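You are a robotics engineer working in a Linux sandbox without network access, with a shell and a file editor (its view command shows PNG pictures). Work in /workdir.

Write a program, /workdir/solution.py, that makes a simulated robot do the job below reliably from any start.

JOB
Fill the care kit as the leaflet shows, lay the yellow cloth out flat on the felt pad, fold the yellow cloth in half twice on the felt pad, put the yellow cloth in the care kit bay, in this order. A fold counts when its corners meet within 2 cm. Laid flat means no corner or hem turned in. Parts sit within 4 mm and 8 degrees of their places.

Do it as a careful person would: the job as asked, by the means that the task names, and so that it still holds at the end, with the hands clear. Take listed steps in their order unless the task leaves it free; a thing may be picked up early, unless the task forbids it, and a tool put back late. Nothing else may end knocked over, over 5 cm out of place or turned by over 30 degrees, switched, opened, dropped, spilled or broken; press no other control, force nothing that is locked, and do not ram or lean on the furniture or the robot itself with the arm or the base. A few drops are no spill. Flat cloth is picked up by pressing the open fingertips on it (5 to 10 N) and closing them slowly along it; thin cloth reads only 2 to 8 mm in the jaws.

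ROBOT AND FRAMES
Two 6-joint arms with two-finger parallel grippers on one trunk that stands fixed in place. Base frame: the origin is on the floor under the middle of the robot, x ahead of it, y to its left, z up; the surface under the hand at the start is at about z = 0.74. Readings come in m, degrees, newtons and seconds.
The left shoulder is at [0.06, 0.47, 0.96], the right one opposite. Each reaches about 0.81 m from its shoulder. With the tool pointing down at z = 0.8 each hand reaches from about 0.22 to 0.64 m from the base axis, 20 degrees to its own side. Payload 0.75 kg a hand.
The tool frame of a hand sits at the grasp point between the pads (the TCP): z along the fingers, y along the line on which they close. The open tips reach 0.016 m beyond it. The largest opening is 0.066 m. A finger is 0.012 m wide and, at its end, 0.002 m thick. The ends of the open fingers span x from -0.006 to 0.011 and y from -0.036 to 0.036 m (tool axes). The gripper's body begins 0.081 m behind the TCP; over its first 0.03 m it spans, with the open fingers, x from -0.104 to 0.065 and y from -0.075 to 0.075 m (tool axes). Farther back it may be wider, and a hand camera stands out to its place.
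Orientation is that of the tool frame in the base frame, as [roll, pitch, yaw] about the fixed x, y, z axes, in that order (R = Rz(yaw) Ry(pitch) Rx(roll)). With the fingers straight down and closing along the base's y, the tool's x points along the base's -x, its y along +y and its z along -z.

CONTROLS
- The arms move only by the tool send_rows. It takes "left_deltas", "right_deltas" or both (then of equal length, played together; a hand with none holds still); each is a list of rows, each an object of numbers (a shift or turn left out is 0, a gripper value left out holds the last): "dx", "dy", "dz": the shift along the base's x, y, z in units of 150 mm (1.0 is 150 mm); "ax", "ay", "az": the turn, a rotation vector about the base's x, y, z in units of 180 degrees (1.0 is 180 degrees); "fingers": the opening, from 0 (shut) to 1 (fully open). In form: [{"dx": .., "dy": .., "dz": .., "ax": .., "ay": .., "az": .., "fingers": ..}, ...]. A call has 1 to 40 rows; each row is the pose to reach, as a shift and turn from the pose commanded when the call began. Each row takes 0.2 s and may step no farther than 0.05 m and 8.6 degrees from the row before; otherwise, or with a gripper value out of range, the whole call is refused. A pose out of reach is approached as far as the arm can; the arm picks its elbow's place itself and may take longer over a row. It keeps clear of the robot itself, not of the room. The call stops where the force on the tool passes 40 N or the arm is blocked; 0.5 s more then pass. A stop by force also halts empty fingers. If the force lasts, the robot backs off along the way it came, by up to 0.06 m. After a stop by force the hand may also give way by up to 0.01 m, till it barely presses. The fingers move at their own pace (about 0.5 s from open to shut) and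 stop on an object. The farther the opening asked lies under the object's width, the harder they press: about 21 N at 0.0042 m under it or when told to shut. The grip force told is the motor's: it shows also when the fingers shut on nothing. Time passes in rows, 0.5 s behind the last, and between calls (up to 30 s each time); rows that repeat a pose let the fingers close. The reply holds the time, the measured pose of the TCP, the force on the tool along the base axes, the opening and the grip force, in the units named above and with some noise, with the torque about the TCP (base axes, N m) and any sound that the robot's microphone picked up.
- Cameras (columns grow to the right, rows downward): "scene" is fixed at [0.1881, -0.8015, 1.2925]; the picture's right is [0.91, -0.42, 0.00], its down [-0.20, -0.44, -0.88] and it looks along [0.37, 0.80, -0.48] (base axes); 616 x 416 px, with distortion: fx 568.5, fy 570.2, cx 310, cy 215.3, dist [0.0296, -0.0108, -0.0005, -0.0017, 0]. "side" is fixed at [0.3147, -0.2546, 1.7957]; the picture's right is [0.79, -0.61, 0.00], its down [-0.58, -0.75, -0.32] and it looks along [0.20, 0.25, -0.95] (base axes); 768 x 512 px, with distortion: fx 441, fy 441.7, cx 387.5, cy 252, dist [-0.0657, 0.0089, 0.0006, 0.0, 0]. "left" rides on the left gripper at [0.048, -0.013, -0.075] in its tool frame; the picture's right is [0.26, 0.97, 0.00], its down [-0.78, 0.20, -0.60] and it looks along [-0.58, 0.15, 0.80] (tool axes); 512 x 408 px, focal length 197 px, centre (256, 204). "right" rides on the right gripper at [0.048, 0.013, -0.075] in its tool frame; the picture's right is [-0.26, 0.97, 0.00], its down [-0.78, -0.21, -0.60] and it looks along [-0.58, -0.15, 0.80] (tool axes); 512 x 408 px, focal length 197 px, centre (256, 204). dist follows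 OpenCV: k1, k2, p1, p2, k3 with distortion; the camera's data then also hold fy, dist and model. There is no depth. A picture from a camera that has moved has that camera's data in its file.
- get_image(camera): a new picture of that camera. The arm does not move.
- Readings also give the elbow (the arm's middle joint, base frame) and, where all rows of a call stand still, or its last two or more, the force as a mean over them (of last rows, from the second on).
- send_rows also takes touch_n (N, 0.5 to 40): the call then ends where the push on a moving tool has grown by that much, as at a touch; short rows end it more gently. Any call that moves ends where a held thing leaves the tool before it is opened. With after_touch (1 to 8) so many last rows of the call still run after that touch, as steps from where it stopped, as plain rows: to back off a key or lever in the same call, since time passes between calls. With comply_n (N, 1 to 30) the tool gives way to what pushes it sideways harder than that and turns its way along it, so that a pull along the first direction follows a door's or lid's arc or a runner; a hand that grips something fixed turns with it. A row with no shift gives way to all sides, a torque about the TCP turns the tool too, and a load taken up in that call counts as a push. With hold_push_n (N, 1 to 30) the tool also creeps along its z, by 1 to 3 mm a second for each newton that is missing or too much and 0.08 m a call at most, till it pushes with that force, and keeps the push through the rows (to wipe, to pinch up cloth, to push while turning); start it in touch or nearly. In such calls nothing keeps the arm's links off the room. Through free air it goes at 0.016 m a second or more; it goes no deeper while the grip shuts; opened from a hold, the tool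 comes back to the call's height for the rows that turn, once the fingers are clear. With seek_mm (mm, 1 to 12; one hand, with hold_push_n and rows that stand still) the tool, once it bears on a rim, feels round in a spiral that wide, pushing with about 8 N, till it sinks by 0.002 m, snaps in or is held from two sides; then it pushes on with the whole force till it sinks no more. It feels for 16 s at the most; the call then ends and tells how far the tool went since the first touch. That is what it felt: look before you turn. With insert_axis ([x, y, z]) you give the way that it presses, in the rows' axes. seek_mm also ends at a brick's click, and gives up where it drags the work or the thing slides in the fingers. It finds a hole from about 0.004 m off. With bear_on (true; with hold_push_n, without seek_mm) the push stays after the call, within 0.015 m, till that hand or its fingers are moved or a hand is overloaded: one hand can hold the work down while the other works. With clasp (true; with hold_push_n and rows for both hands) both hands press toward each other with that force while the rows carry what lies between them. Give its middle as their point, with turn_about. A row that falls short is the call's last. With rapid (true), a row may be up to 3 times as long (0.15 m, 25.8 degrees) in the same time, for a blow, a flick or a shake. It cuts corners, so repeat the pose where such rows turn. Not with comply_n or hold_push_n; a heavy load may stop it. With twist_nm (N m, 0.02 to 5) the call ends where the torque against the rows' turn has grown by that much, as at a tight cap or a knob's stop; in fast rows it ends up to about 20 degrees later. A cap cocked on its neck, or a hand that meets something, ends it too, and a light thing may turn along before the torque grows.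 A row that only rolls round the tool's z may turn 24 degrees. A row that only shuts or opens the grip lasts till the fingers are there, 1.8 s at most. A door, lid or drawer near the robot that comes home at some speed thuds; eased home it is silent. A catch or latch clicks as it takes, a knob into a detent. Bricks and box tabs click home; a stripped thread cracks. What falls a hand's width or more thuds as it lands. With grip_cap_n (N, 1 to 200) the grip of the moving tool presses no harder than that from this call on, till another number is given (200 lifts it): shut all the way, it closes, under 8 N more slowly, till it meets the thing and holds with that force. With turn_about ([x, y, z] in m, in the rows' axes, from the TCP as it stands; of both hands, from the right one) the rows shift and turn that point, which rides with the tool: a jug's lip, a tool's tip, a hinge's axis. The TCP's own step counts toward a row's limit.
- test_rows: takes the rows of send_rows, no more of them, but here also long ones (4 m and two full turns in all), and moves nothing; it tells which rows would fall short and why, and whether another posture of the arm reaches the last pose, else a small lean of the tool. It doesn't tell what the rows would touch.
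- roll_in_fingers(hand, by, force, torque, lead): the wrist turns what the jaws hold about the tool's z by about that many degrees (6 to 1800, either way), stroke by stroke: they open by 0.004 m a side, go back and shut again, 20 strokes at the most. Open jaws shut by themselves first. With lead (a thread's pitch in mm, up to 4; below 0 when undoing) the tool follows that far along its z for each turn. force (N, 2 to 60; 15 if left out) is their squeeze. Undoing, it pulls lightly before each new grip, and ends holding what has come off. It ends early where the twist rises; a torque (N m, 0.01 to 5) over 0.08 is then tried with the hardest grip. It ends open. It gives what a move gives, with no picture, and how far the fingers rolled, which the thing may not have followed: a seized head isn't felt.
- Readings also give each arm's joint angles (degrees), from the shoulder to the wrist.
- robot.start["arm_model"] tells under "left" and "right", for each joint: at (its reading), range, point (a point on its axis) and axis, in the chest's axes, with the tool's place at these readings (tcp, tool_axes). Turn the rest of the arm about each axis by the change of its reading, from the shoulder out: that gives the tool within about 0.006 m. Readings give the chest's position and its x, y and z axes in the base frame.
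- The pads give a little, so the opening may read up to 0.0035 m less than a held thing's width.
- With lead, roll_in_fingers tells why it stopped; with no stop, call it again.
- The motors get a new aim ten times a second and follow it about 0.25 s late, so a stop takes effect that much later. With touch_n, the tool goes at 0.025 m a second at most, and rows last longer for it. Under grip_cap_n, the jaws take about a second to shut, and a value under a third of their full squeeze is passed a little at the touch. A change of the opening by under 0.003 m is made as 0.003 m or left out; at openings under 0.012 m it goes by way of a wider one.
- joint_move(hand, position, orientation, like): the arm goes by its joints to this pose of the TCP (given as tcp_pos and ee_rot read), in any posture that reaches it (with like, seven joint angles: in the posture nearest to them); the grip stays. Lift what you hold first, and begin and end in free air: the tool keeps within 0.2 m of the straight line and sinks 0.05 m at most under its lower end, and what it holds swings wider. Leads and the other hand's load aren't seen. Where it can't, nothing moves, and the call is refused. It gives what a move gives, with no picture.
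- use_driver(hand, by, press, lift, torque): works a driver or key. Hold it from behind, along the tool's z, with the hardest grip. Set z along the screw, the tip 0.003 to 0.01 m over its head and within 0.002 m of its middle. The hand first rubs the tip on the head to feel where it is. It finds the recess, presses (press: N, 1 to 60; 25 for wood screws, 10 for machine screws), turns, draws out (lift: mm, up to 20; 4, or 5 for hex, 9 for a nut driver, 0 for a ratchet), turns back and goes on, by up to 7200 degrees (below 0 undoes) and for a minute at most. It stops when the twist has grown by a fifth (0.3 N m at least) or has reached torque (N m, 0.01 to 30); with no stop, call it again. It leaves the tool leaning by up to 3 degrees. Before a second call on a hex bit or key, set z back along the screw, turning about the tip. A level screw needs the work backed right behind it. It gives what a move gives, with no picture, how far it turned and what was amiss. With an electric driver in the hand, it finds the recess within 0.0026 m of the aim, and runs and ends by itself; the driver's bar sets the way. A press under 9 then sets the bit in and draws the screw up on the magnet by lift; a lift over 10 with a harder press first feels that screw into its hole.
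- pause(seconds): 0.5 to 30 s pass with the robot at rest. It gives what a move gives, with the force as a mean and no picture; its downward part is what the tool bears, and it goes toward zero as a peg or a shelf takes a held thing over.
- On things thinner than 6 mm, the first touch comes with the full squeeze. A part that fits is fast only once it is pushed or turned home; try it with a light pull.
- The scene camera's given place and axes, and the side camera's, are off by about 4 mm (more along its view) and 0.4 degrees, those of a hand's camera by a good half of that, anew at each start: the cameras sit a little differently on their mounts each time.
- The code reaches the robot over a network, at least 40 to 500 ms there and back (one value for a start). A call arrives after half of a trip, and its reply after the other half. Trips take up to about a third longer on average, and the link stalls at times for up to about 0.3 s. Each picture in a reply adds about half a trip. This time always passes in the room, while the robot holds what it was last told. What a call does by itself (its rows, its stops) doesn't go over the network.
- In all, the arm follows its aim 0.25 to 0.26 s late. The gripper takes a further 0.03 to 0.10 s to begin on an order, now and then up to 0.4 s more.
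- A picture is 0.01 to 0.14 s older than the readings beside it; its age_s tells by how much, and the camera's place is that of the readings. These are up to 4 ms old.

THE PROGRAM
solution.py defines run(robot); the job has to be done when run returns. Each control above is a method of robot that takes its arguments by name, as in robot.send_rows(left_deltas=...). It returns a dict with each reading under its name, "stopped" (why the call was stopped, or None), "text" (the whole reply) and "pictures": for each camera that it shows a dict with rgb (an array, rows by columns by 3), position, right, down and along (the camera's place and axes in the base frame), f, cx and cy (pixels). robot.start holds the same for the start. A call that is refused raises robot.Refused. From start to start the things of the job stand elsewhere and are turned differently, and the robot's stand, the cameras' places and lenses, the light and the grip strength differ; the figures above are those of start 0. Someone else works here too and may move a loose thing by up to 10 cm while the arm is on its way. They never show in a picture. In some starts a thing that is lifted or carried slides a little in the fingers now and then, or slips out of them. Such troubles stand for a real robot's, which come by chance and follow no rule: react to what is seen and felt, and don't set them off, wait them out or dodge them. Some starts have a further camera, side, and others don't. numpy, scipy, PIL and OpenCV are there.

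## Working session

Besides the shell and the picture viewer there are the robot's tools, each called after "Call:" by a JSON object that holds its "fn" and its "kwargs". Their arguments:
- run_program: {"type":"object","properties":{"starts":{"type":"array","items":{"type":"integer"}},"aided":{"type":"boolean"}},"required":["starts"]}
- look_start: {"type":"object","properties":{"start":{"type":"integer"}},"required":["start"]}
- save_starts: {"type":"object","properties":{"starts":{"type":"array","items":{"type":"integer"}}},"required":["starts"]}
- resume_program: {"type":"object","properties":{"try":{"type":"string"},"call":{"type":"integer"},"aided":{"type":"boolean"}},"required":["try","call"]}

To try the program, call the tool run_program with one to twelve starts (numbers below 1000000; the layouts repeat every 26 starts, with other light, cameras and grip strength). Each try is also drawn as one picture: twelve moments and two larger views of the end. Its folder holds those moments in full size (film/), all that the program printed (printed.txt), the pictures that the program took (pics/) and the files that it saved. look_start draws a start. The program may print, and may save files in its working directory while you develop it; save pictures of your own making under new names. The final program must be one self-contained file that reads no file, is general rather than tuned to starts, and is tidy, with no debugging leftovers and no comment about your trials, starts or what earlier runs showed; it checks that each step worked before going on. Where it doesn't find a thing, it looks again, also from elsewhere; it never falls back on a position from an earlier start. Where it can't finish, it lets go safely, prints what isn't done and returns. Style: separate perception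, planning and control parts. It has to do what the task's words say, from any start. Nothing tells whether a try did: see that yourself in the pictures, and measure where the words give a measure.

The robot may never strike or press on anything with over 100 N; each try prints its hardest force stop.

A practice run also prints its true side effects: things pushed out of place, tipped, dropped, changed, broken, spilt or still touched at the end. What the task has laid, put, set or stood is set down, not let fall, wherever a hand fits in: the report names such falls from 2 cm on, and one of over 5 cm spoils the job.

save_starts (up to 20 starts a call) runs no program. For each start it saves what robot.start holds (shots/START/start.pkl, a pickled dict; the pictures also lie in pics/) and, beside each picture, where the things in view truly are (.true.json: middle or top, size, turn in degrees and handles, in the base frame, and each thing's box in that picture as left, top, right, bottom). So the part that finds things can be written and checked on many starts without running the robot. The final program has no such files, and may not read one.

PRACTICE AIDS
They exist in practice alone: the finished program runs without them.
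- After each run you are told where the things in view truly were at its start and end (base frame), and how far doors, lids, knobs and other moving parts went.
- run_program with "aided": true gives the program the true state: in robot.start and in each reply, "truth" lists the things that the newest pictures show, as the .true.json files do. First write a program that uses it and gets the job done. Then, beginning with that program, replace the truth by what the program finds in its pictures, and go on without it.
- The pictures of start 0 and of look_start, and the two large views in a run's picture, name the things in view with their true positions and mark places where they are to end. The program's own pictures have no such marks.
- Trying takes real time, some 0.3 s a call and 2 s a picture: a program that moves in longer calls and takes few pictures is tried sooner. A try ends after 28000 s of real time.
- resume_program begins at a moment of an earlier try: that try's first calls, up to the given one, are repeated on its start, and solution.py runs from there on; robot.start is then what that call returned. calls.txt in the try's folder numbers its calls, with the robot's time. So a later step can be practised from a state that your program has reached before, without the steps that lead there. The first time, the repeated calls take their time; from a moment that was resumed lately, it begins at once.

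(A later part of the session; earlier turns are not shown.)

```bash
cd /workdir/dev; cat src/c_perception.py | head -400
```

```text
# ======================================================================================
# Perception: pictures, and the fitting of shapes to their colours and edges
# ======================================================================================

RANDOM = np.random.default_rng(0)
ODD_COLOUR = 0.05      # the density of colours that no material explains


def camera_pose(picture):
    axes = np.array([picture["right"], picture["down"], picture["along"]]).T
    return Pose(Rotation.from_matrix(axes).as_matrix(), np.array(picture["position"], float))


def sample(image, pixels):
    """An image's values at fractional pixels of any shape; zero outside it."""
    flat = pixels.reshape(-1, 2).astype(np.float32)
    padded = np.vstack([flat, np.zeros((-len(flat) % 1000, 2), np.float32)]).reshape(-1, 1000, 2)
    values = cv2.remap(image, padded, None, cv2.INTER_LINEAR)
    return values.reshape(padded.size // 2, -1)[:len(flat)].reshape(pixels.shape[:-1] + image.shape[2:])


def table_gain(rgb):
    """How much brighter than TABLE_COLOUR the table shows in a picture, by channel."""
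    colours = rgb[::2, ::2].reshape(-1, 3).astype(float)
    blue = colours[(colours[:, 2] > 1.22 * colours[:, 0]) & (colours[:, 1] > colours[:, 0]) & (colours[:, 2] > 80)]
    return np.median(blue, axis=0) / TABLE_COLOUR if len(blue) > 500 else np.ones(3)


class View:
    """A picture with the camera's pose, in colours that are evened out by the gain."""

    def __init__(self, picture, pose, gain):
        self.pose = pose
        self.focal = np.array([picture["f"], picture.get("fy", picture["f"])])
        self.centre = np.array([picture["cx"], picture["cy"]]) - 0.5
        rgb = np.ascontiguousarray(picture["rgb"])
        if "dist" in picture:
            matrix = np.vstack([np.c_[np.diag(self.focal), self.centre], UP])
            rgb = cv2.undistort(rgb, matrix, np.array(picture["dist"], float))
        self.rgb = (rgb / gain).astype(np.float32)
        self.clear = np.zeros(rgb.shape[:2], np.float32)
        self.clear[2:-2, 2:-2] = 1
        self._likelihoods = {}
        self.expect([])

    def project(self, points):
        return self.project_local(self.pose.local(points))

    def project_local(self, points):
        return points[..., :2] / np.maximum(points[..., 2:], 0.004) * self.focal + self.centre

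    def rays(self, pixels):
        flat = (np.asarray(pixels) - self.centre) / self.focal
        return np.concatenate([flat, np.ones_like(flat[..., :1])], -1) @ self.pose.R.T

    def on_level(self, pixels, height):
        rays = self.rays(pixels)
        return self.pose.p + rays * (height - self.pose.p[2]) / np.minimum(rays[..., 2:], -1e-3)

    def paint(self, image, points, value, margin=0):
        """Fills the picture of the convex hull of points."""
        local = self.pose.local(points)
        ahead, behind = local[local[:, 2] > 0.004], local[local[:, 2] <= 0.004]
        if len(ahead):
            a, b = ahead[:, None], behind[None]
            crossings = (a + (b - a) * (a[..., 2:] - 0.004) / (a[..., 2:] - b[..., 2:])).reshape(-1, 3)
            pixels = self.project_local(np.vstack([ahead, crossings]))
            hull = cv2.convexHull(np.round(pixels).astype(np.int32))
            cv2.fillConvexPoly(image, hull, value)
            if margin:
                cv2.polylines(image, [hull], True, value, 2 * margin)

    def hide_fingers(self, tool, gap):
        for piece, side in itertools.product(FINGER, (1, -1)):
            self.paint(self.clear, tool.apply((piece + [0, gap / 2, 0]) * [1, side, 1]), 0, margin=2)

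    def hide_arm(self, hand):
        _, joints, _, _ = hand.kin.chain(hand.posture)
        cube = np.array(list(itertools.product((-1, 1), repeat=3)))
        for ends in (joints[1:3], joints[2:4]):
            self.paint(self.clear, (ends[:, None] + 1.3 * FOREARM_RADIUS * cube).reshape(-1, 3), 0)
        for box in GRIPPER:
            self.paint(self.clear, hand.pose.apply(box.mean(0) + cube * (np.ptp(box, axis=0) / 2 + 0.01)), 0)
        self.hide_fingers(hand.pose, hand.gap)

    def yellowness(self):
        return (self.rgb[..., 1] - self.rgb[..., 2]) / (self.rgb[..., 1] + 60)

    def likelihood(self, material):
        if material not in self._likelihoods:
            logs = np.log(cv2.GaussianBlur(self.rgb, (0, 0), 0.6) + 8)
            tone = np.dstack([logs[..., 0] - logs[..., 1], logs[..., 2] - logs[..., 1], np.log(self.rgb.mean(2) + 8)])
            mean, spread = np.array(MATERIALS[material], np.float32)
            misfit = (((tone - mean) / spread) ** 2).sum(2)
            self._likelihoods[material] = (1 + misfit / 7) ** -5 / (14 * spread.prod()) + np.float32(ODD_COLOUR)
        return self._likelihoods[material]

    def expect(self, grounds, covers=()):
        """Tells what lies behind a thing that is looked for, and what may stand before it."""
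        self.grounds, self.covers = list(grounds), list(covers)
        self._evidence = {}

    def table_top(self):
        """The pixels within the outline of the bare table."""
        bare = cv2.morphologyEx((self.likelihood("table") > 40).astype(np.uint8), cv2.MORPH_OPEN, np.ones((7, 7)))
        _, labels, stats, centres = cv2.connectedComponentsWithStats(bare)
        spots = self.on_level(centres, TABLE)[:, :2]
        inside = np.all((spots > WORK_AREA[0]) & (spots < WORK_AREA[1]), axis=1)
        keep = (stats[:, cv2.CC_STAT_AREA] > 300) & inside
        keep[1 + np.argmax(np.r_[stats[1:, cv2.CC_STAT_AREA], -1]):][:1] = True
        pixels, top = cv2.findNonZero(bare * keep[labels]), np.zeros_like(self.clear)
        return top if pixels is None else cv2.fillConvexPoly(top, cv2.convexHull(pixels), 1)

    def evidence(self, material):
        """By pixel, how much better a material explains the colour than what is expected there."""
        if "ground" not in self._evidence:
            ground, known = self.likelihood("table"), self.table_top()
            for thing in self.grounds:
                area = np.zeros_like(known)
                self.paint(area, thing.pose.apply(thing.shape.corners), 1, margin=1)
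                ground = np.where(area > 0, np.maximum(ground, self.likelihood(thing.shape.solids[0].material)), ground)
                known = np.maximum(known, area)
            for thing in self.covers:
                self.paint(known, thing.pose.apply(thing.shape.corners), 0)
            self.known, self._evidence["ground"] = known * self.clear, ground
        if material not in self._evidence:
            odds = np.log(self.likelihood(material) / self._evidence["ground"])
            self._evidence[material] = np.dstack([np.clip(odds, -3, 5) * self.known, self.known])
        return self._evidence[material]

    def sees(self, points, things):
        """Which points are neither behind the fingers nor behind one of the things."""
        seen = (sample(self.clear, self.project(points)) > 0.99) & (self.pose.local(points)[:, 2] > 0.02)
        rays, lengths = unit(self.pose.p - points), np.linalg.norm(self.pose.p - points, axis=1)
        for thing in things:
            nearest = ((thing.middle - points) * rays).sum(1)
            near = seen & (np.linalg.norm(points + nearest[:, None] * rays - thing.middle, axis=1) < thing.shape.extent)
            ends = np.clip(nearest[near, None] + [-thing.shape.extent, thing.shape.extent], 0.003, lengths[near, None])
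            sight = points[near, None] + np.linspace(*ends.T, 24, axis=1)[..., None] * rays[near, None]
            seen[near] = thing.distance(sight).min(1, initial=1) > -0.0004
        return seen


def colour_match(view, shape, R, p, thin=1):
    """For many poses: the summed evidence for the shape, and the pixels that it was seen in."""
    total = np.zeros((len(p), 2))
    turned = (view.pose.R.T @ R).astype(np.float32).swapaxes(-1, -2)
    origin = view.pose.local(p).astype(np.float32)[:, None]
    for material, points, faces in shape.skin:
        local = points[::thin].astype(np.float32) @ turned + origin
        facing = -(local * (faces[::thin].astype(np.float32) @ turned)).sum(-1)
        area = np.maximum(facing, 0) / np.maximum(local[..., 2], 0.03) ** 3 * view.focal.prod() * thin
        total += np.einsum("ij,ijk->ik", area, sample(view.evidence(material), view.project_local(local)))
    return total.T


def colour_score(views, shape, R, p, thin=1):
    """For many poses: the mean evidence in each view, summed. A view that shows little counts for less."""
    score = 0
    for view in views:
        evidence, pixels = colour_match(view, shape, R, p, thin)
        distance = np.linalg.norm(p + R[..., 2] * shape.height / 2 - view.pose.p, axis=-1)
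        whole = view.focal.prod() * shape.radius * (shape.radius + shape.height) / np.maximum(distance, 0.05) ** 2
        score = score + evidence / (pixels + 0.3 * whole + 20)
    return score


def climb(score, pose, basis, rounds=10, count=200):
    """Cross-entropy search for the nudge of a pose, within about `basis`, that scores best."""
    size = basis.shape[1]
    mean, spread = np.zeros(size), np.eye(size)
    for turn in range(rounds):
        draws = RANDOM.multivariate_normal(mean, spread, count)
        steps = draws @ basis.T
        scores = score(rot_exp(steps[:, :3]) @ pose.R, pose.p + steps[:, 3:], turn / rounds)
        best = draws[np.argsort(-scores * (1 - 0.002 * np.sign(scores) * (draws ** 2).sum(1)))[:count // 8]]
        mean, spread = best.mean(0), 0.75 * np.cov(best.T) + 0.25 * spread
    return mean


def fit_colours(views, thing, basis, thin=3):
    best = climb(lambda R, p, _: sum(colour_match(view, thing.shape, R, p, thin)[0] for view in views), thing.pose, basis)
    return Thing(thing.shape, thing.pose.nudged(basis @ best))


def colour_support(views, thing):
    """The mean evidence for a thing, and the number of pixels that it rests on."""
    evidence, pixels = sum(colour_match(view, thing.shape, thing.pose.R[None], thing.pose.p[None])[:, 0] for view in views)
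    return evidence / (pixels + 20), pixels


def edge_frames(view, points, along):
    """The pixels of edge points given in the camera's frame, and the edges' left normals there."""
    pixels = view.project_local(points)
    tangents = unit(view.project_local(points + 1e-3 * along) - pixels)
    return pixels, np.stack([tangents[..., 1], -tangents[..., 0]], -1)


def colour_rise(change, contrast):
    signed = np.any(contrast != 0, axis=-1)
    return np.where(signed, (change * contrast).sum(-1), np.linalg.norm(change, axis=-1) / 1.5)


def find_edges(view, outline, pose, reach):
    """For each point, its pixel, its normal, how far along that the edge lies, and whether there is one."""
    local = view.pose.inverse() @ pose
    pixels, normals = edge_frames(view, local.apply(outline.points), outline.along @ local.R.T)
    steps = np.arange(-reach - 1.25, reach + 1.3, 0.5)
    lines = pixels[:, None] + steps[:, None] * normals[:, None]
    aside = normals[:, None, ::-1] * [1, -1]
    profile = sum(sample(view.rgb, lines + k * aside) for k in (-1, 0, 1)) / 3
    rise = colour_rise(profile[:, 3:] - profile[:, :-3], outline.contrast[:, None])
    places = (steps[3:] + steps[:-3]) / 2
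    peak = np.argmax(rise[:, 1:-1] * np.exp(-0.5 * (places[1:-1] / reach) ** 2), axis=1) + 1
    before, best, after = (rise[np.arange(len(peak)), peak + k] for k in (-1, 0, 1))
    offsets = places[peak] + 0.25 * (before - after) / np.minimum(before - 2 * best + after, -1e-6)
    return pixels, normals, offsets, (best > 7) & (best >= before) & (best >= after)


@dataclass
class Fit:
    pose: Pose
    step: np.ndarray          # in units of the basis
    doubt: np.ndarray         # its covariance
    support: float            # the share of the visible outline that lies on edges
    count: int


def fit_edges(view, outline, pose, basis, step=None, noise=1.0):
    """Nudges a pose within about `basis` till its outline lies on the picture's nearest edges."""
    size = basis.shape[1]
    step = np.zeros(size) if step is None else step
    if len(outline.points) < 5:
        return Fit(pose, np.zeros(size), np.eye(size), 0.0, 0)
    for reach in (5, 3, 2, 2):
        moved = pose.nudged(basis @ step)
        pixels, normals, offsets, found = find_edges(view, outline, moved, reach)
        points = moved.apply(outline.points)
        depths = view.pose.local(points)[:, 2]
        slack = 0.7 + 0.00022 * view.focal[0] / depths
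        gradient = np.c_[normals * view.focal, -(normals * (pixels - view.centre)).sum(1)] @ view.pose.R.T / depths[:, None]
        A = np.c_[np.cross(points - moved.p, gradient), gradient] @ basis
        change = np.zeros(size)
        for scale in reach * np.array([0.6, 0.4, 0.25, 0.25]):
            misses = (offsets - A @ change) / slack
            weights = found / (1 + (misses / scale) ** 2) / (noise * slack) ** 2
            doubt = np.linalg.inv(A.T * weights @ A + np.eye(size))
            change = doubt @ (A.T * weights @ offsets - step)
        step = step + change
    hits = found & (np.abs(offsets - A @ change) < slack)
    return Fit(pose.nudged(basis @ step), step, doubt, hits.mean(), hits.sum())


def seek_edges(view, outline, pose, basis, blur=4.0):
    """A rough step toward the picture's edges, from too far off for `fit_edges`."""
    outline = outline.where(slice(None, None, 1 + len(outline.points) // 300))

    def score(R, p, progress):
        width = max(1.0, blur * (1 - progress))
        smooth = cv2.GaussianBlur(view.rgb, (0, 0), width)
        turned = (view.pose.R.T @ R).swapaxes(-1, -2)
        pixels, normals = edge_frames(view, outline.points @ turned + view.pose.local(p)[:, None], outline.along @ turned)
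        change = sample(smooth, pixels + width * normals) - sample(smooth, pixels - width * normals)
        return (np.tanh(colour_rise(change, outline.contrast) / 25) * sample(view.clear, pixels)).sum(1)

    return climb(score, pose, basis, rounds=12, count=320)


def fit_outline(view, outline, pose, basis, noise=1.0):
    """Fits an outline to the nearest edges, or to farther ones where those suit it better."""
    fits = [fit_edges(view, outline, pose, basis, noise=noise)]
    if fits[0].support < 0.88 and len(outline.points) >= 5:
        fits.append(fit_edges(view, outline, pose, basis, seek_edges(view, outline, pose, basis), noise))
    return max(fits, key=lambda fit: fit.support - 0.004 * fit.step @ fit.step)


def visible_outline(view, thing, others=()):
    """The part of a thing's outline that is in sight, thinned to a few pixels, and its share of the whole."""
    outline = thing.shape.outline(thing.pose.local(view.pose.p))
    cells = np.round(view.project(thing.pose.apply(outline.points)) / 4)
    outline = outline.where(np.unique(cells, axis=0, return_index=True)[1])
    seen = view.sees(thing.pose.apply(outline.points), [thing, *others])
    return outline.where(seen), seen.mean()


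def search(views, shape, rests, turns, ground=None):
    """The best pose of a shape on the table, or on a ground. `rests` are its ways to lie, as poses over the origin."""
    spacing = float(np.clip(shape.radius / 2, 0.007, 0.03))
    places = np.stack(np.meshgrid(*[np.arange(a, b + spacing, spacing) for a, b in zip(*WORK_AREA)], [0]), -1).reshape(-1, 3)
    places = ground(places) - UP * TABLE if ground else places
    thin = max(1, sum(len(points) for _, points, _ in shape.skin) // 70) | 1
    candidates = []
    for rest, turn in itertools.product(rests, turns):
        pose = upright(0, 0, 0, turn * DEG) @ rest
        scores = colour_score(views, shape, pose.R[None], places + pose.p, thin)
        candidates.append((scores.max(), pose.shifted(places[np.argmax(scores)])))
    things = []
    for _, pose in sorted(candidates, key=lambda candidate: -candidate[0])[:3]:
        basis = freedom(pose, [UP * 0.25], np.eye(3)[:2] * spacing, pivot=Thing(shape, pose).middle)
        things.append(fit_colours(views, Thing(shape, pose), basis))
    return max(things, key=lambda thing: colour_score(views, shape, thing.pose.R[None], thing.pose.p[None])[0])


class Calibration:
    """A Kalman filter over what is not known of the arms, and over the places of the tray and the pad.

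    Each arm has constant joint offsets, play that changes with its posture, and its camera's seat."""

    SPREADS = {"offsets": np.array([1.5, 1.5, 2.0, 3.0, 3.0, 3.0]) * DEG,
               "play": np.array([0.08, 0.10, 0.12, 0.2, 0.2, 0.2]) * DEG,
               "seat": np.r_[np.full(3, 0.25 * DEG), np.full(3, 0.003)]}
    LOOSE = np.array([8 * DEG, 0.03, 0.03])

    def __init__(self, hands, landmarks):
        sizes = [((hand, kind), 6) for hand in hands for kind in self.SPREADS] + [(name, 3) for name in landmarks]
        ends = np.cumsum([size for _, size in sizes])
        self.at = {key: slice(end - size, end) for (key, size), end in zip(sizes, ends)}
        self.state = np.zeros(ends[-1])
        self.doubt = np.diag(np.concatenate([self.SPREADS.get(key[1], self.LOOSE) for key, _ in sizes]) ** 2)

    def offsets(self, hand):
        return self.state[self.at[hand, "offsets"]] + self.state[self.at[hand, "play"]]

    def seat(self, hand):
        return self.state[self.at[hand, "seat"]]

    def landmark(self, name):
        yaw, x, y = self.state[self.at[name]]
        return upright(x, y, TABLE, yaw)

    def loosen(self, key, spread, kept=1.0):
        at = self.at[key]
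        self.state[at] *= kept
        self.doubt[at] *= kept
        self.doubt[:, at] *= kept
        self.doubt[at, at] += np.diag(np.square(spread))

    def place(self, name, pose):
        self.loosen(name, self.LOOSE, kept=0)
        self.state[self.at[name]] = pose.yaw, pose.p[0], pose.p[1]

    def moved(self, hand, angle):
        kept = np.exp(-angle / (40 * DEG))
        self.loosen((hand, "play"), self.SPREADS["play"] * np.sqrt(1 - kept ** 2), kept)

    def effects(self, eye, pose, landmark=None):
        """How each unknown moves a thing in the sight of a hand's camera; without a landmark, the hand itself."""
        axes, points, R, _ = eye.kin.chain(eye.posture)
        J = np.zeros((6, len(self.state)))
        J[:, self.at[eye.hand, "seat"]] = -freedom(pose, R.T, R.T, pivot=eye.camera.p)
        if landmark:
            joints = -np.vstack([axes.T, np.cross(axes, pose.p - points).T])
            J[:, self.at[eye.hand, "offsets"]] = J[:, self.at[eye.hand, "play"]] = joints
            J[:, self.at[landmark]] = sliding(pose, 1, 1)
        return J

    def basis(self, J):
        return np.linalg.cholesky(J @ self.doubt @ J.T + 1e-12 * np.eye(6))

    def learn(self, J, step, doubt=None):
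        gain = self.doubt @ np.linalg.solve(self.basis(J), J).T
        self.state += gain @ step
        if doubt is not None:
            self.doubt -= gain @ (np.eye(6) - doubt) @ gain.T


class Hand:
    """Where a hand and its camera truly are, by its readings and the calibration. `held` is a part in the tool's frame."""

    held = None

    def __init__(self, link, hand, calibration):
        start = link.robot.start
        self.link, self.hand, self.calibration = link, hand, calibration
        self.kin = Kinematics(start["arm_model"][hand], np.array(start["chest position"]))
        self.mount = self._read_pose().inverse() @ camera_pose(start["pictures"][hand])
        self.gain, self.seated = None, False
        self.last_look = self.joints

    def _read_pose(self):
        readings = self.link.readings
        rotation = Rotation.from_euler("xyz", readings[self.hand + "_ee_rot"], degrees=True)
        return Pose(rotation.as_matrix(), np.array(readings[self.hand + "_tcp_pos"]))

    @property
    def joints(self):
        """The joint readings, sharpened by the finer reading of the tool's place."""
        q = np.array(self.link.readings[self.hand + "_joint angles"])[Kinematics.JOINTS] * DEG
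        weights = np.repeat([1 / (0.1 * DEG), 1 / 0.00015], 3)
        A = np.vstack([self.kin.jacobian(q) * weights[:, None], np.eye(6) / (0.04 * DEG)])
        b = np.r_[self.kin.forward(q).step_to(self._read_pose()) * weights, np.zeros(6)]
        return q + np.linalg.lstsq(A, b, rcond=None)[0]

    @property
    def offsets(self):
        return self.calibration.offsets(self.hand)

    @property
```

```bash
cd /workdir/dev; sed -n 400,660p src/c_perception.py; cat src/c_sight.py
```

```text
    @property
    def posture(self):
        return self.joints + self.offsets

    @property
    def pose(self):
        return self.kin.forward(self.posture)

    @property
    def seat(self):
        return self.mount.nudged(self.calibration.seat(self.hand))

    @property
    def camera(self):
        return self.pose @ self.seat

    @property
    def gap(self):
        return self.link.readings[self.hand + "_finger_gap"]

    @property
    def load(self):
        return [Thing(self.held.shape, self.pose @ self.held.pose)] if self.held else []

    def look(self):
        picture = self.link.picture(self.hand)
        self.calibration.moved(self.hand, np.abs(self.joints - self.last_look).max())
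        self.last_look = self.joints
        if self.gain is None:
            self.gain = table_gain(picture["rgb"])
        view = View(picture, self.camera, self.gain)
        view.hide_fingers(self.pose, self.gap)
        return view

    def register_fingers(self, view):
        """Finds the camera's seat from a picture of the open fingers. Tells whether they were made out."""
        mirror = [1, np.sign(self.mount.p[1]), 1]
        outline = Outline.join([Outline.of_lines(edge * mirror, 0.001) for edge in FINGER_EDGES])
        view.clear[:] = 1
        for last in (False, True):
            J = self.calibration.effects(self, self.pose)
            fit = fit_outline(view, outline, self.pose, self.calibration.basis(J), noise=1.2)
            if fit.support > 0.7:
                self.calibration.learn(J, fit.step, fit.doubt if last else None)
                view.pose = self.camera
        view.hide_fingers(self.pose, self.gap)
        return fit.support > 0.7

    def register(self, view, name, others):
        """Corrects the calibration, and the view's pose with it, by a landmark.

        Tells whether that was where it should be, or None if too little of it is in sight."""
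        before, found = self.calibration.state.copy(), None
        J = self.calibration.effects(self, self.calibration.landmark(name), name)
        rough = np.linalg.norm(self.calibration.basis(J)[3:]) > 0.006
        for stage in ("colours", "outline", "last")[0 if rough else 2:]:
            thing = Thing(SHAPES[name], self.calibration.landmark(name))
            J = self.calibration.effects(self, thing.pose, name)
            basis, (outline, share) = self.calibration.basis(J), visible_outline(view, thing, others)
            if len(outline.points) < 50 or share < (0.4 if rough or name == "pad" else 0):
                break
            if stage == "colours":
                step = climb(lambda R, p, _: colour_match(view, thing.shape, R, p, 3)[0], thing.pose, 1.5 * basis) * 1.5
            elif stage == "outline":
                step = fit_edges(view, outline, thing.pose, basis, seek_edges(view, outline, thing.pose, basis / 2) / 2).step
            else:
                fit = fit_outline(view, outline, thing.pose, basis)
                step, found = fit.step, fit.support > (0.78 if rough else 0.68) and fit.step @ fit.step < 50
                if len(outline.points) < 90 and (not found or step @ step > 12):
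                    found = None
                LOG(f"   reg {self.hand} {name} r{int(rough)} sup {fit.support:.2f} n {fit.count} chi {step @ step:.1f}") if not found or step @ step > 10 or fit.support < .8 else 0
            self.calibration.learn(J, step, fit.doubt if found else None)
            view.pose = self.camera
        if not found:
            self.calibration.state = before
            view.pose = self.camera
        return found


def LOG(*words):
    print(*words, file=open("log.txt", "a"))


class Scene:
    """Where the things are believed to be. `riders` are the parts in the tray, with their poses in its frame."""

    LANDMARKS = ("tray", "pad")
    GROUNDS = ("tray", "pad", "stick block")

    def __init__(self, link, calibration):
        self.link, self.calibration = link, calibration
        self.things, self.riders = {}, {}
        self.table_edge = None

    def others(self, *names):
        return [thing for name, thing in self.things.items() if name not in names]

    def put(self, name, pose):
        self.things[name] = Thing(SHAPES[name], pose)

    def ground(self, points):
        """The points dropped onto the table, the pad or the floor of the bay."""
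        height = TABLE
        for name, area, level in (("pad", PAD.solids[0], FELT), ("tray", BAY, TABLE + BAY.bottom)):
            within = np.abs(self.things[name].pose.local(points)[..., :2] - area.centre) < area.half
            height = np.where(within.all(-1), level, height)
        return np.concatenate([points[..., :2], height[..., None]], -1)

    def surface(self, points):
        """The points dropped onto the ground or the top of the tray."""
        dropped = self.ground(points)
        dropped[(self.from_tray(points) < 0) & (dropped[..., 2] == TABLE), 2] += TRAY_HEIGHT
        return dropped

    def from_tray(self, points):
        """How far points lie outside of the tray's outline."""
        return (np.abs(self.things["tray"].pose.local(points)[..., :2]) - TRAY.solids[0].half).max(-1)

    def from_pad_edge(self, points):
        beyond = np.abs(self.things["pad"].pose.local(points)[..., :2]) - PAD.solids[0].half
        return np.abs(beyond.max(-1))

    def _follow_landmarks(self):
        for name in self.things.keys() & self.LANDMARKS:
            self.put(name, self.calibration.landmark(name))
        for name, pose in self.riders.items():
            self.put(name, self.things["tray"].pose @ pose)

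    def _expect(self, views, name, covered=True):
        covers = [thing for other, thing in self.things.items() if other not in (name, *self.GROUNDS)]
        for view in views:
            view.expect([self.things[ground] for ground in self.GROUNDS if ground != name and ground in self.things],
                        covers if covered else [])

    def _register(self, hand, view, name):
        """Where a landmark isn't quite where it should be, it is tried whether it has been nudged."""
        found = hand.register(view, name, self.others(name) + hand.load)
        if found is False and name == "tray":
            doubt = self.calibration.doubt.copy()
            self.calibration.loosen(name, [DEG, 0.004, 0.004])
            found = bool(hand.register(view, name, self.others(name) + hand.load))
            LOG("   nudged?", found)
            self.calibration.doubt = self.calibration.doubt if found else doubt
        return found

    def fixed_view(self):
        picture = self.link.picture("scene")
        return View(picture, camera_pose(picture), table_gain(picture["rgb"]))

    def look(self, hand):
        """A picture from a hand, its pose corrected by the landmarks in it."""
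        view = hand.look()
        if not hand.seated and hand.gap > OPENING - 0.002:
            hand.seated = hand.register_fingers(view)
        clear, view.registered = view.clear, {}
        cloth = cv2.morphologyEx((view.yellowness() > 0.3).astype(np.uint8), cv2.MORPH_OPEN, np.ones((7, 7)))
        view.clear = clear * (1 - cv2.dilate(cloth, np.ones((13, 13))))
        for name in self.LANDMARKS:
            if name in self.things:
                self._expect([view], name)
                view.registered[name] = self._register(hand, view, name)
        view.clear = clear
        self._follow_landmarks()
        return view

    def find_landmark(self, name, hand, view):
        """Looks for the tray or the pad anywhere in a hand's view. Tells whether it was found."""
        views, before = [view, self.fixed_view()], self.calibration.landmark(name)
        self._expect(views, name, covered=False)
        pose = search(views, SHAPES[name], [STANDING], range(-60, 91, 30)).pose
        for turn in (0, np.pi, np.pi / 2):
            self.calibration.place(name, pose @ upright(0, 0, 0, turn))
            riders = [Thing(SHAPES[rider], self.calibration.landmark("tray") @ seat) for rider, seat in self.riders.items()]
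            if hand.register(view, name, self.others(name, *self.riders) + riders):
                self.put(name, pose)
                self._follow_landmarks()
                return True
        self.calibration.place(name, before)
        return False

    def find(self, name, views, fallen=False):
        """Looks for a loose thing anywhere; a fallen one may lie, and on the tray too. Tells how well it shows, if at all."""
        self.things.pop(name, None)
        shape = SHAPES[name]
        self._expect(views, name)
        rest, turns = (LEAFLET_REST, [0]) if shape is LEAFLET else (STANDING, [0] if shape.round else range(0, 180, 30))
        found = [search(views, shape, [rest], turns, self.surface if fallen else None)]
        found += [search(views, shape, [rest], range(0, 360, 30), self.surface) for rest in shape.rests() if fallen]
        scores = [colour_score(views, shape, thing.pose.R[None], thing.pose.p[None])[0] for thing in found]
        evidence, pixels = colour_support(views, found[np.argmax(scores)])
        LOG(f"   find {name} {np.round(scores, 1)} {found[np.argmax(scores)].middle.round(3)} {evidence:.1f} {pixels:.0f}")
        if evidence < 1.8 or pixels < 150:
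            return 0
        self.things[name] = found[np.argmax(scores)]
        return evidence

    def find_apart(self, names, views):
        """Looks for things that stand, the plainest first, so that none is taken for another."""
        shown = {}
        for name in names:
            shown[name] = self.find(name, views)
            self.things.pop(name, None)
        for name in sorted(names, key=lambda name: -shown[name]):
            self.find(name, views)

    def find_sticks(self, sticks, views):
        """Tells sticks apart, in the holes of their block."""
        self._expect(views, "stick block", covered=False)
        block = self.things["stick block"]
        block = self.things["stick block"] = fit_colours(views, block, sliding(block.pose, 0.004, 4 * DEG))
        self._expect(views, None, covered=False)
        holes = block.pose.apply(STICK_HOLES)
        scores = np.array([colour_score(views, stick.shape, block.pose.R[None], holes) for stick in sticks]).reshape(-1, 4)
        for row, hole in zip(*linear_sum_assignment(-scores)):
            LOG(f"   stick {sticks[row].name} {scores[row].round(1)}")
            self.put(sticks[row].name, Pose(block.pose.R, holes[hole]))

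    def misses(self, view, name):
        """Whether a view shows that a thing is not where it is believed to be."""
        self._expect([view], name)
        evidence, pixels = colour_support([view], self.things[name])
        if pixels > 250 and evidence < 1:
            LOG(f"   weak {name} {evidence:.1f} {pixels:.0f}")
        return pixels > 250 and evidence < -1.2

    def refine(self, name, view):
        """Fits a thing anew to a close view. Tells whether it was there."""
        thing, others = self.things[name], self.others(name)
        self._expect([view], name, covered=False)
        turn = 1e-4 if thing.shape.round and thing.pose.R[2, 2] ** 2 > 0.5 else 3 * DEG
        basis = freedom(thing.pose, [UP * turn], np.diag([0.003, 0.003, 0.0003]), thing.middle)
        fits = [fit_outline(view, visible_outline(view, start, others)[0], start.pose, basis)
                for start in (thing, fit_colours([view], thing, basis[:, :3] * 1.5))]
        fit = max(fits, key=lambda fit: fit.support)
        evidence, pixels = colour_support([view], Thing(thing.shape, fit.pose))
        LOG(f"   refine {[(round(float(f.support), 2), ((f.pose.p - thing.pose.p) * 1000).round(1).tolist()) for f in fits]} n {fit.count} col {evidence:.1f} {pixels:.0f}")
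        if evidence < 0.8 or fit.support < 0.3:
            return False
        self.put(name, fit.pose)
        return True

    def standing(self, name, view):
        """How much of the outline of a part in the tray is seen where it belongs, and its best fit if it may be askew."""
        thing, others = self.things[name], self.others(name, "tray")
        outline = visible_outline(view, thing, others)[0]
        outline = outline.where(thing.pose.apply(outline.points)[:, 2] > TABLE + TRAY_HEIGHT + 0.002)
        snug = freedom(thing.pose, np.eye(3) * 1.2 * DEG, np.diag([0.0008, 0.0008, 0.0004]))
        askew = freedom(thing.pose, np.diag([7, 7, 2]) * DEG, np.diag([0.001, 0.001, 0.002]))
        return fit_outline(view, outline, thing.pose, snug), fit_outline(view, outline, thing.pose, askew)

    def fit_held(self, hand, view, afresh):
        """How a part sits in the fingers. Unless it is fitted afresh, only a plain slide changes the belief."""
        tool, (part,) = hand.pose, hand.load
        x, y, z = tool.R.T
        fits = []
        for turn, shift in ((0.1 * DEG, 0.0001), (1 * DEG, 0.001), (6 * DEG, 0.005)):
            basis = freedom(part.pose, [y * turn, x * 0.6 * DEG, z * 0.6 * DEG], [x * shift, z * shift, y * 0.0005], tool.apply(PADS))
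            fits.append(fit_outline(view, visible_outline(view, part)[0], part.pose, basis, noise=1.5))
        LOG(f"   held {[(round(float(f.support), 2), (hand.held.pose.step_to(tool.inverse() @ f.pose) * [57, 57, 57, 1000, 1000, 1000]).round(1).tolist()) for f in fits[1:]]} stay {fits[0].support:.2f} n {fits[0].count}")
        choice = np.argmax([fit.support - handicap for fit, handicap in zip(fits, (1 if afresh else -0.1, 0, 0.08))])
        return Thing(part.shape, tool.inverse() @ fits[choice].pose) if choice and fits[choice].support > 0.3 else hand.held


# ======================================================================================
# Perception: the cloth's silhouette and its corners
# ======================================================================================

CELL = 0.001
CELLS = np.stack(np.meshgrid(np.arange(0.12, 0.80, CELL), np.arange(-0.45, 0.72, CELL), [TABLE]), -1)[:, :, 0]


def bearing(vector):
    return np.arctan2(vector[1], vector[0])


def fit_line(points):
    """A point of the line through points, its direction from the first to the last, and their largest distance from it."""
    middle = points.mean(0)
    along = np.linalg.svd(points - middle, full_matrices=False)[2][0]
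    along *= np.sign(along @ (points[-1] - points[0]))
    return middle, along, np.abs(np.cross(points - middle, along)[:, 2]).max()


@dataclass
class Corner:
    """A corner of the silhouette, with the directions and straight lengths of the two edges that leave it.

    Its flaw is under 1 where it looks like a corner of the cloth that lies open."""

    point: np.ndarray
    edges: np.ndarray
    lengths: np.ndarray
    angle: float
    flaw: float

    @staticmethod
    def straight(point, inward):
        """A point of an edge, taken as a corner."""
        return Corner(point, np.array([inward, inward]), np.zeros(2), np.pi, np.inf)

    @property
    def inward(self):
        return unit(self.edges.sum(0))


class Cloth:
    """The largest yellow patch in some views, as it lies on the table. `cut` marks where its outline is out of sight."""

    def __init__(self, views, scene):
        cells = scene.ground(CELLS) + UP * 0.002
        total, weight = 0, 1e-6
        for view in views:
            tray = np.zeros_like(view.clear)
            view.paint(tray, scene.things["tray"].pose.apply(TRAY.corners), 1, margin=1)
            yellow = view.yellowness() - 0.22 - 0.06 * tray
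            trust = np.minimum(cv2.distanceTransform(view.clear.astype(np.uint8), cv2.DIST_L2, 3) / 20, 1) ** 2
            laid = sample(np.dstack([yellow, trust]), view.project(cells))
            total, weight = total + laid[..., 0] * laid[..., 1], weight + laid[..., 1]
        self.unseen = ndimage.binary_dilation(weight < 1e-3, iterations=3)
        patch = cv2.morphologyEx((total / weight > 0.001).astype(np.uint8), cv2.MORPH_OPEN, np.ones((3, 3)))
        contours = cv2.findContours(patch, cv2.RETR_EXTERNAL, cv2.CHAIN_APPROX_NONE)[0]
        contour = max(contours, key=cv2.contourArea, default=np.zeros((1, 1, 2), np.int32))
        self.area = (cv2.contourArea(contour) + len(contour) / 2) * CELL ** 2
        self.patch = cv2.drawContours(np.zeros_like(patch), [contour], 0, 1, -1)
        self.found, self.corners = self.area > 0.03 ** 2, []
        if self.found:
            self.middle = cells[self.patch > 0].mean(0)
            self._trace(contour[::-1, 0])
            self.corners = [corner for corner in map(self._corner, self._bends()) if corner]

    def _trace(self, contour):
        """The outline, anticlockwise, in steps of one cell."""
        points = ndimage.gaussian_filter1d(CELLS[contour[:, 1], contour[:, 0]], 1.2, axis=0, mode="wrap")
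        way = np.r_[0, np.cumsum(np.linalg.norm(np.diff(points, axis=0), axis=1))]
        steps = np.arange(0, way[-1], CELL)
        self.outline = np.stack([np.interp(steps, way, values) for values in points.T], -1)
        self.cut = np.interp(steps, way, self.unseen[contour[:, 1], contour[:, 0]]) > 0

    def _bends(self):
        before, after = self.outline - np.roll(self.outline, 14, 0), np.roll(self.outline, -14, 0) - self.outline
        turn = np.arctan2(np.cross(before, after)[:, 2], (before * after).sum(1))
        return np.flatnonzero((turn > 35 * DEG) & (turn == ndimage.maximum_filter1d(turn, 31, mode="wrap")))

    def _corner(self, index):
        arms = [(index + way * np.arange(300)) % len(self.outline) for way in (1, -1)]
        if any(self.cut[arm[:20]].any() for arm in arms):
            return None
        middles, edges, wobbles = map(np.array, zip(*[fit_line(self.outline[arm[6:30]]) for arm in arms]))
        angle = np.arccos(np.clip(edges[0] @ edges[1], -1, 1))
        meeting = middles[0] + edges[0] * np.linalg.lstsq((edges * [[1], [-1]]).T, middles[1] - middles[0], rcond=None)[0][0]
        tip = self.outline[index]
        blunt = np.linalg.norm(self.outline - meeting, axis=1).min()
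        lengths = []
        for arm, middle, edge in zip(arms, middles, edges):
            offsets = self.outline[arm[6:]] - middle
            astray = (np.abs(np.cross(offsets, edge)[:, 2]) > 0.003 + 0.12 * np.abs(offsets @ edge)) | self.cut[arm[6:]]
            lengths.append((6 + np.argmax(np.r_[astray, True])) * CELL)
        flaw = max(abs(angle - np.pi / 2) / (18 * DEG), blunt / 0.005, wobbles.max() / 0.0022)
        return Corner(meeting if blunt < 0.004 else tip, edges, np.array(lengths), angle, flaw)

    def covers(self, point, within):
        """Whether the cloth lies near a point, as far as that can be seen."""
        near = np.linalg.norm((CELLS - point)[..., :2], axis=-1) < within
        return bool(self.patch[near].any() or self.unseen[near].any())

    def depth(self, spot):
        """How far back along its x the outline lies from a pose; infinite where that isn't seen."""
        points = spot.local(self.outline[~self.cut]) if self.found else np.zeros((0, 3))
        return -min(points[np.abs(points[:, 1]) < 0.004, 0], default=-np.inf)

    def corner_near(self, point, within):
        """The least flawed corner near a point, or None."""
        near = [corner for corner in self.corners if np.hypot(*(corner.point - point)[:2]) < within]
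        return min(near, key=lambda corner: corner.flaw + np.hypot(*(corner.point - point)[:2]) / within, default=None)

    def tip(self, direction):
        """What sticks out farthest in a direction, as a corner."""
        point = self.outline[np.argmax(np.where(self.cut, -np.inf, self.outline @ direction))]
        return self.corner_near(point, 0.02) or Corner.straight(point, -direction)

    def box(self):
        """The least rectangle round it: the pose of its middle, turned by 45 degrees at most, and its sides."""
        centre, _, angle = cv2.minAreaRect(self.outline[:, :2].astype(np.float32))
        pose = upright(*centre, self.middle[2], wrap(angle * DEG, np.pi / 2))
        return pose, np.ptp(pose.local(self.outline), axis=0)[:2]

    def quadrangle(self):
        """Its near right, far right, far left and near left corner."""
        return [self.tip(heading_vector(self.box()[0].yaw + turn * DEG)) for turn in (-135, -45, 45, 135)]

    def beyond(self, pose, half):
        """How far it sticks out of a rectangle."""
        return (np.abs(pose.local(self.outline)[:, :2]) - half).max()

    def folds(self):
        """How often it is neatly folded in half, the first crease lying across; None if it lies otherwise."""
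        corners, sides = self.quadrangle(), self.box()[1] / CLOTH_SIDE
        area = self.area / CLOTH_SIDE ** 2
        LOG("shape", round(area, 3), (sides * 280).round(), [round(1000 * np.linalg.norm(a.point - b.point)) for a, b in zip(corners, corners[1:] + corners)], round(area / sides.prod(), 2), [round(float(corner.flaw), 1) for corner in corners], [TRUE(corner.point) and TRUE(corner.point)[:2] for corner in corners], REL())
        hems = [np.linalg.norm(a.point - b.point) for a, b in zip(corners, np.roll(corners, 1))]
        if area > 0.93 and min(hems) > 0.258 and all(corner.flaw < (2.1 if area > 0.965 else 1.6) for corner in corners):
            return 0
        for folds, nominal in ((1, [0.5, 1]), (2, [0.5, 0.5])):
            if np.abs(sides - nominal).max() < 0.075 and area > 0.83 * sides.prod():
                return folds
        return None

    def agrees(self, earlier):
        """Whether what is seen of the outline lies where it lay."""
        seen = self.outline[~self.cut][::4] if self.found else []
        return len(seen) > 10 and np.percentile(cdist(seen, earlier.outline[::4]).min(1), 70) < 0.012


def REL():
    pass


def table_edge(view):
    """How near to the robot the table is seen to reach."""
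    bare = sample((view.likelihood("table") > 10) * view.clear, view.project(CELLS))
    wide = np.flatnonzero((bare > 0.5).sum(0) * CELL > 0.2)
    return CELLS[0, wide[0], 0] if len(wide) else np.inf
```

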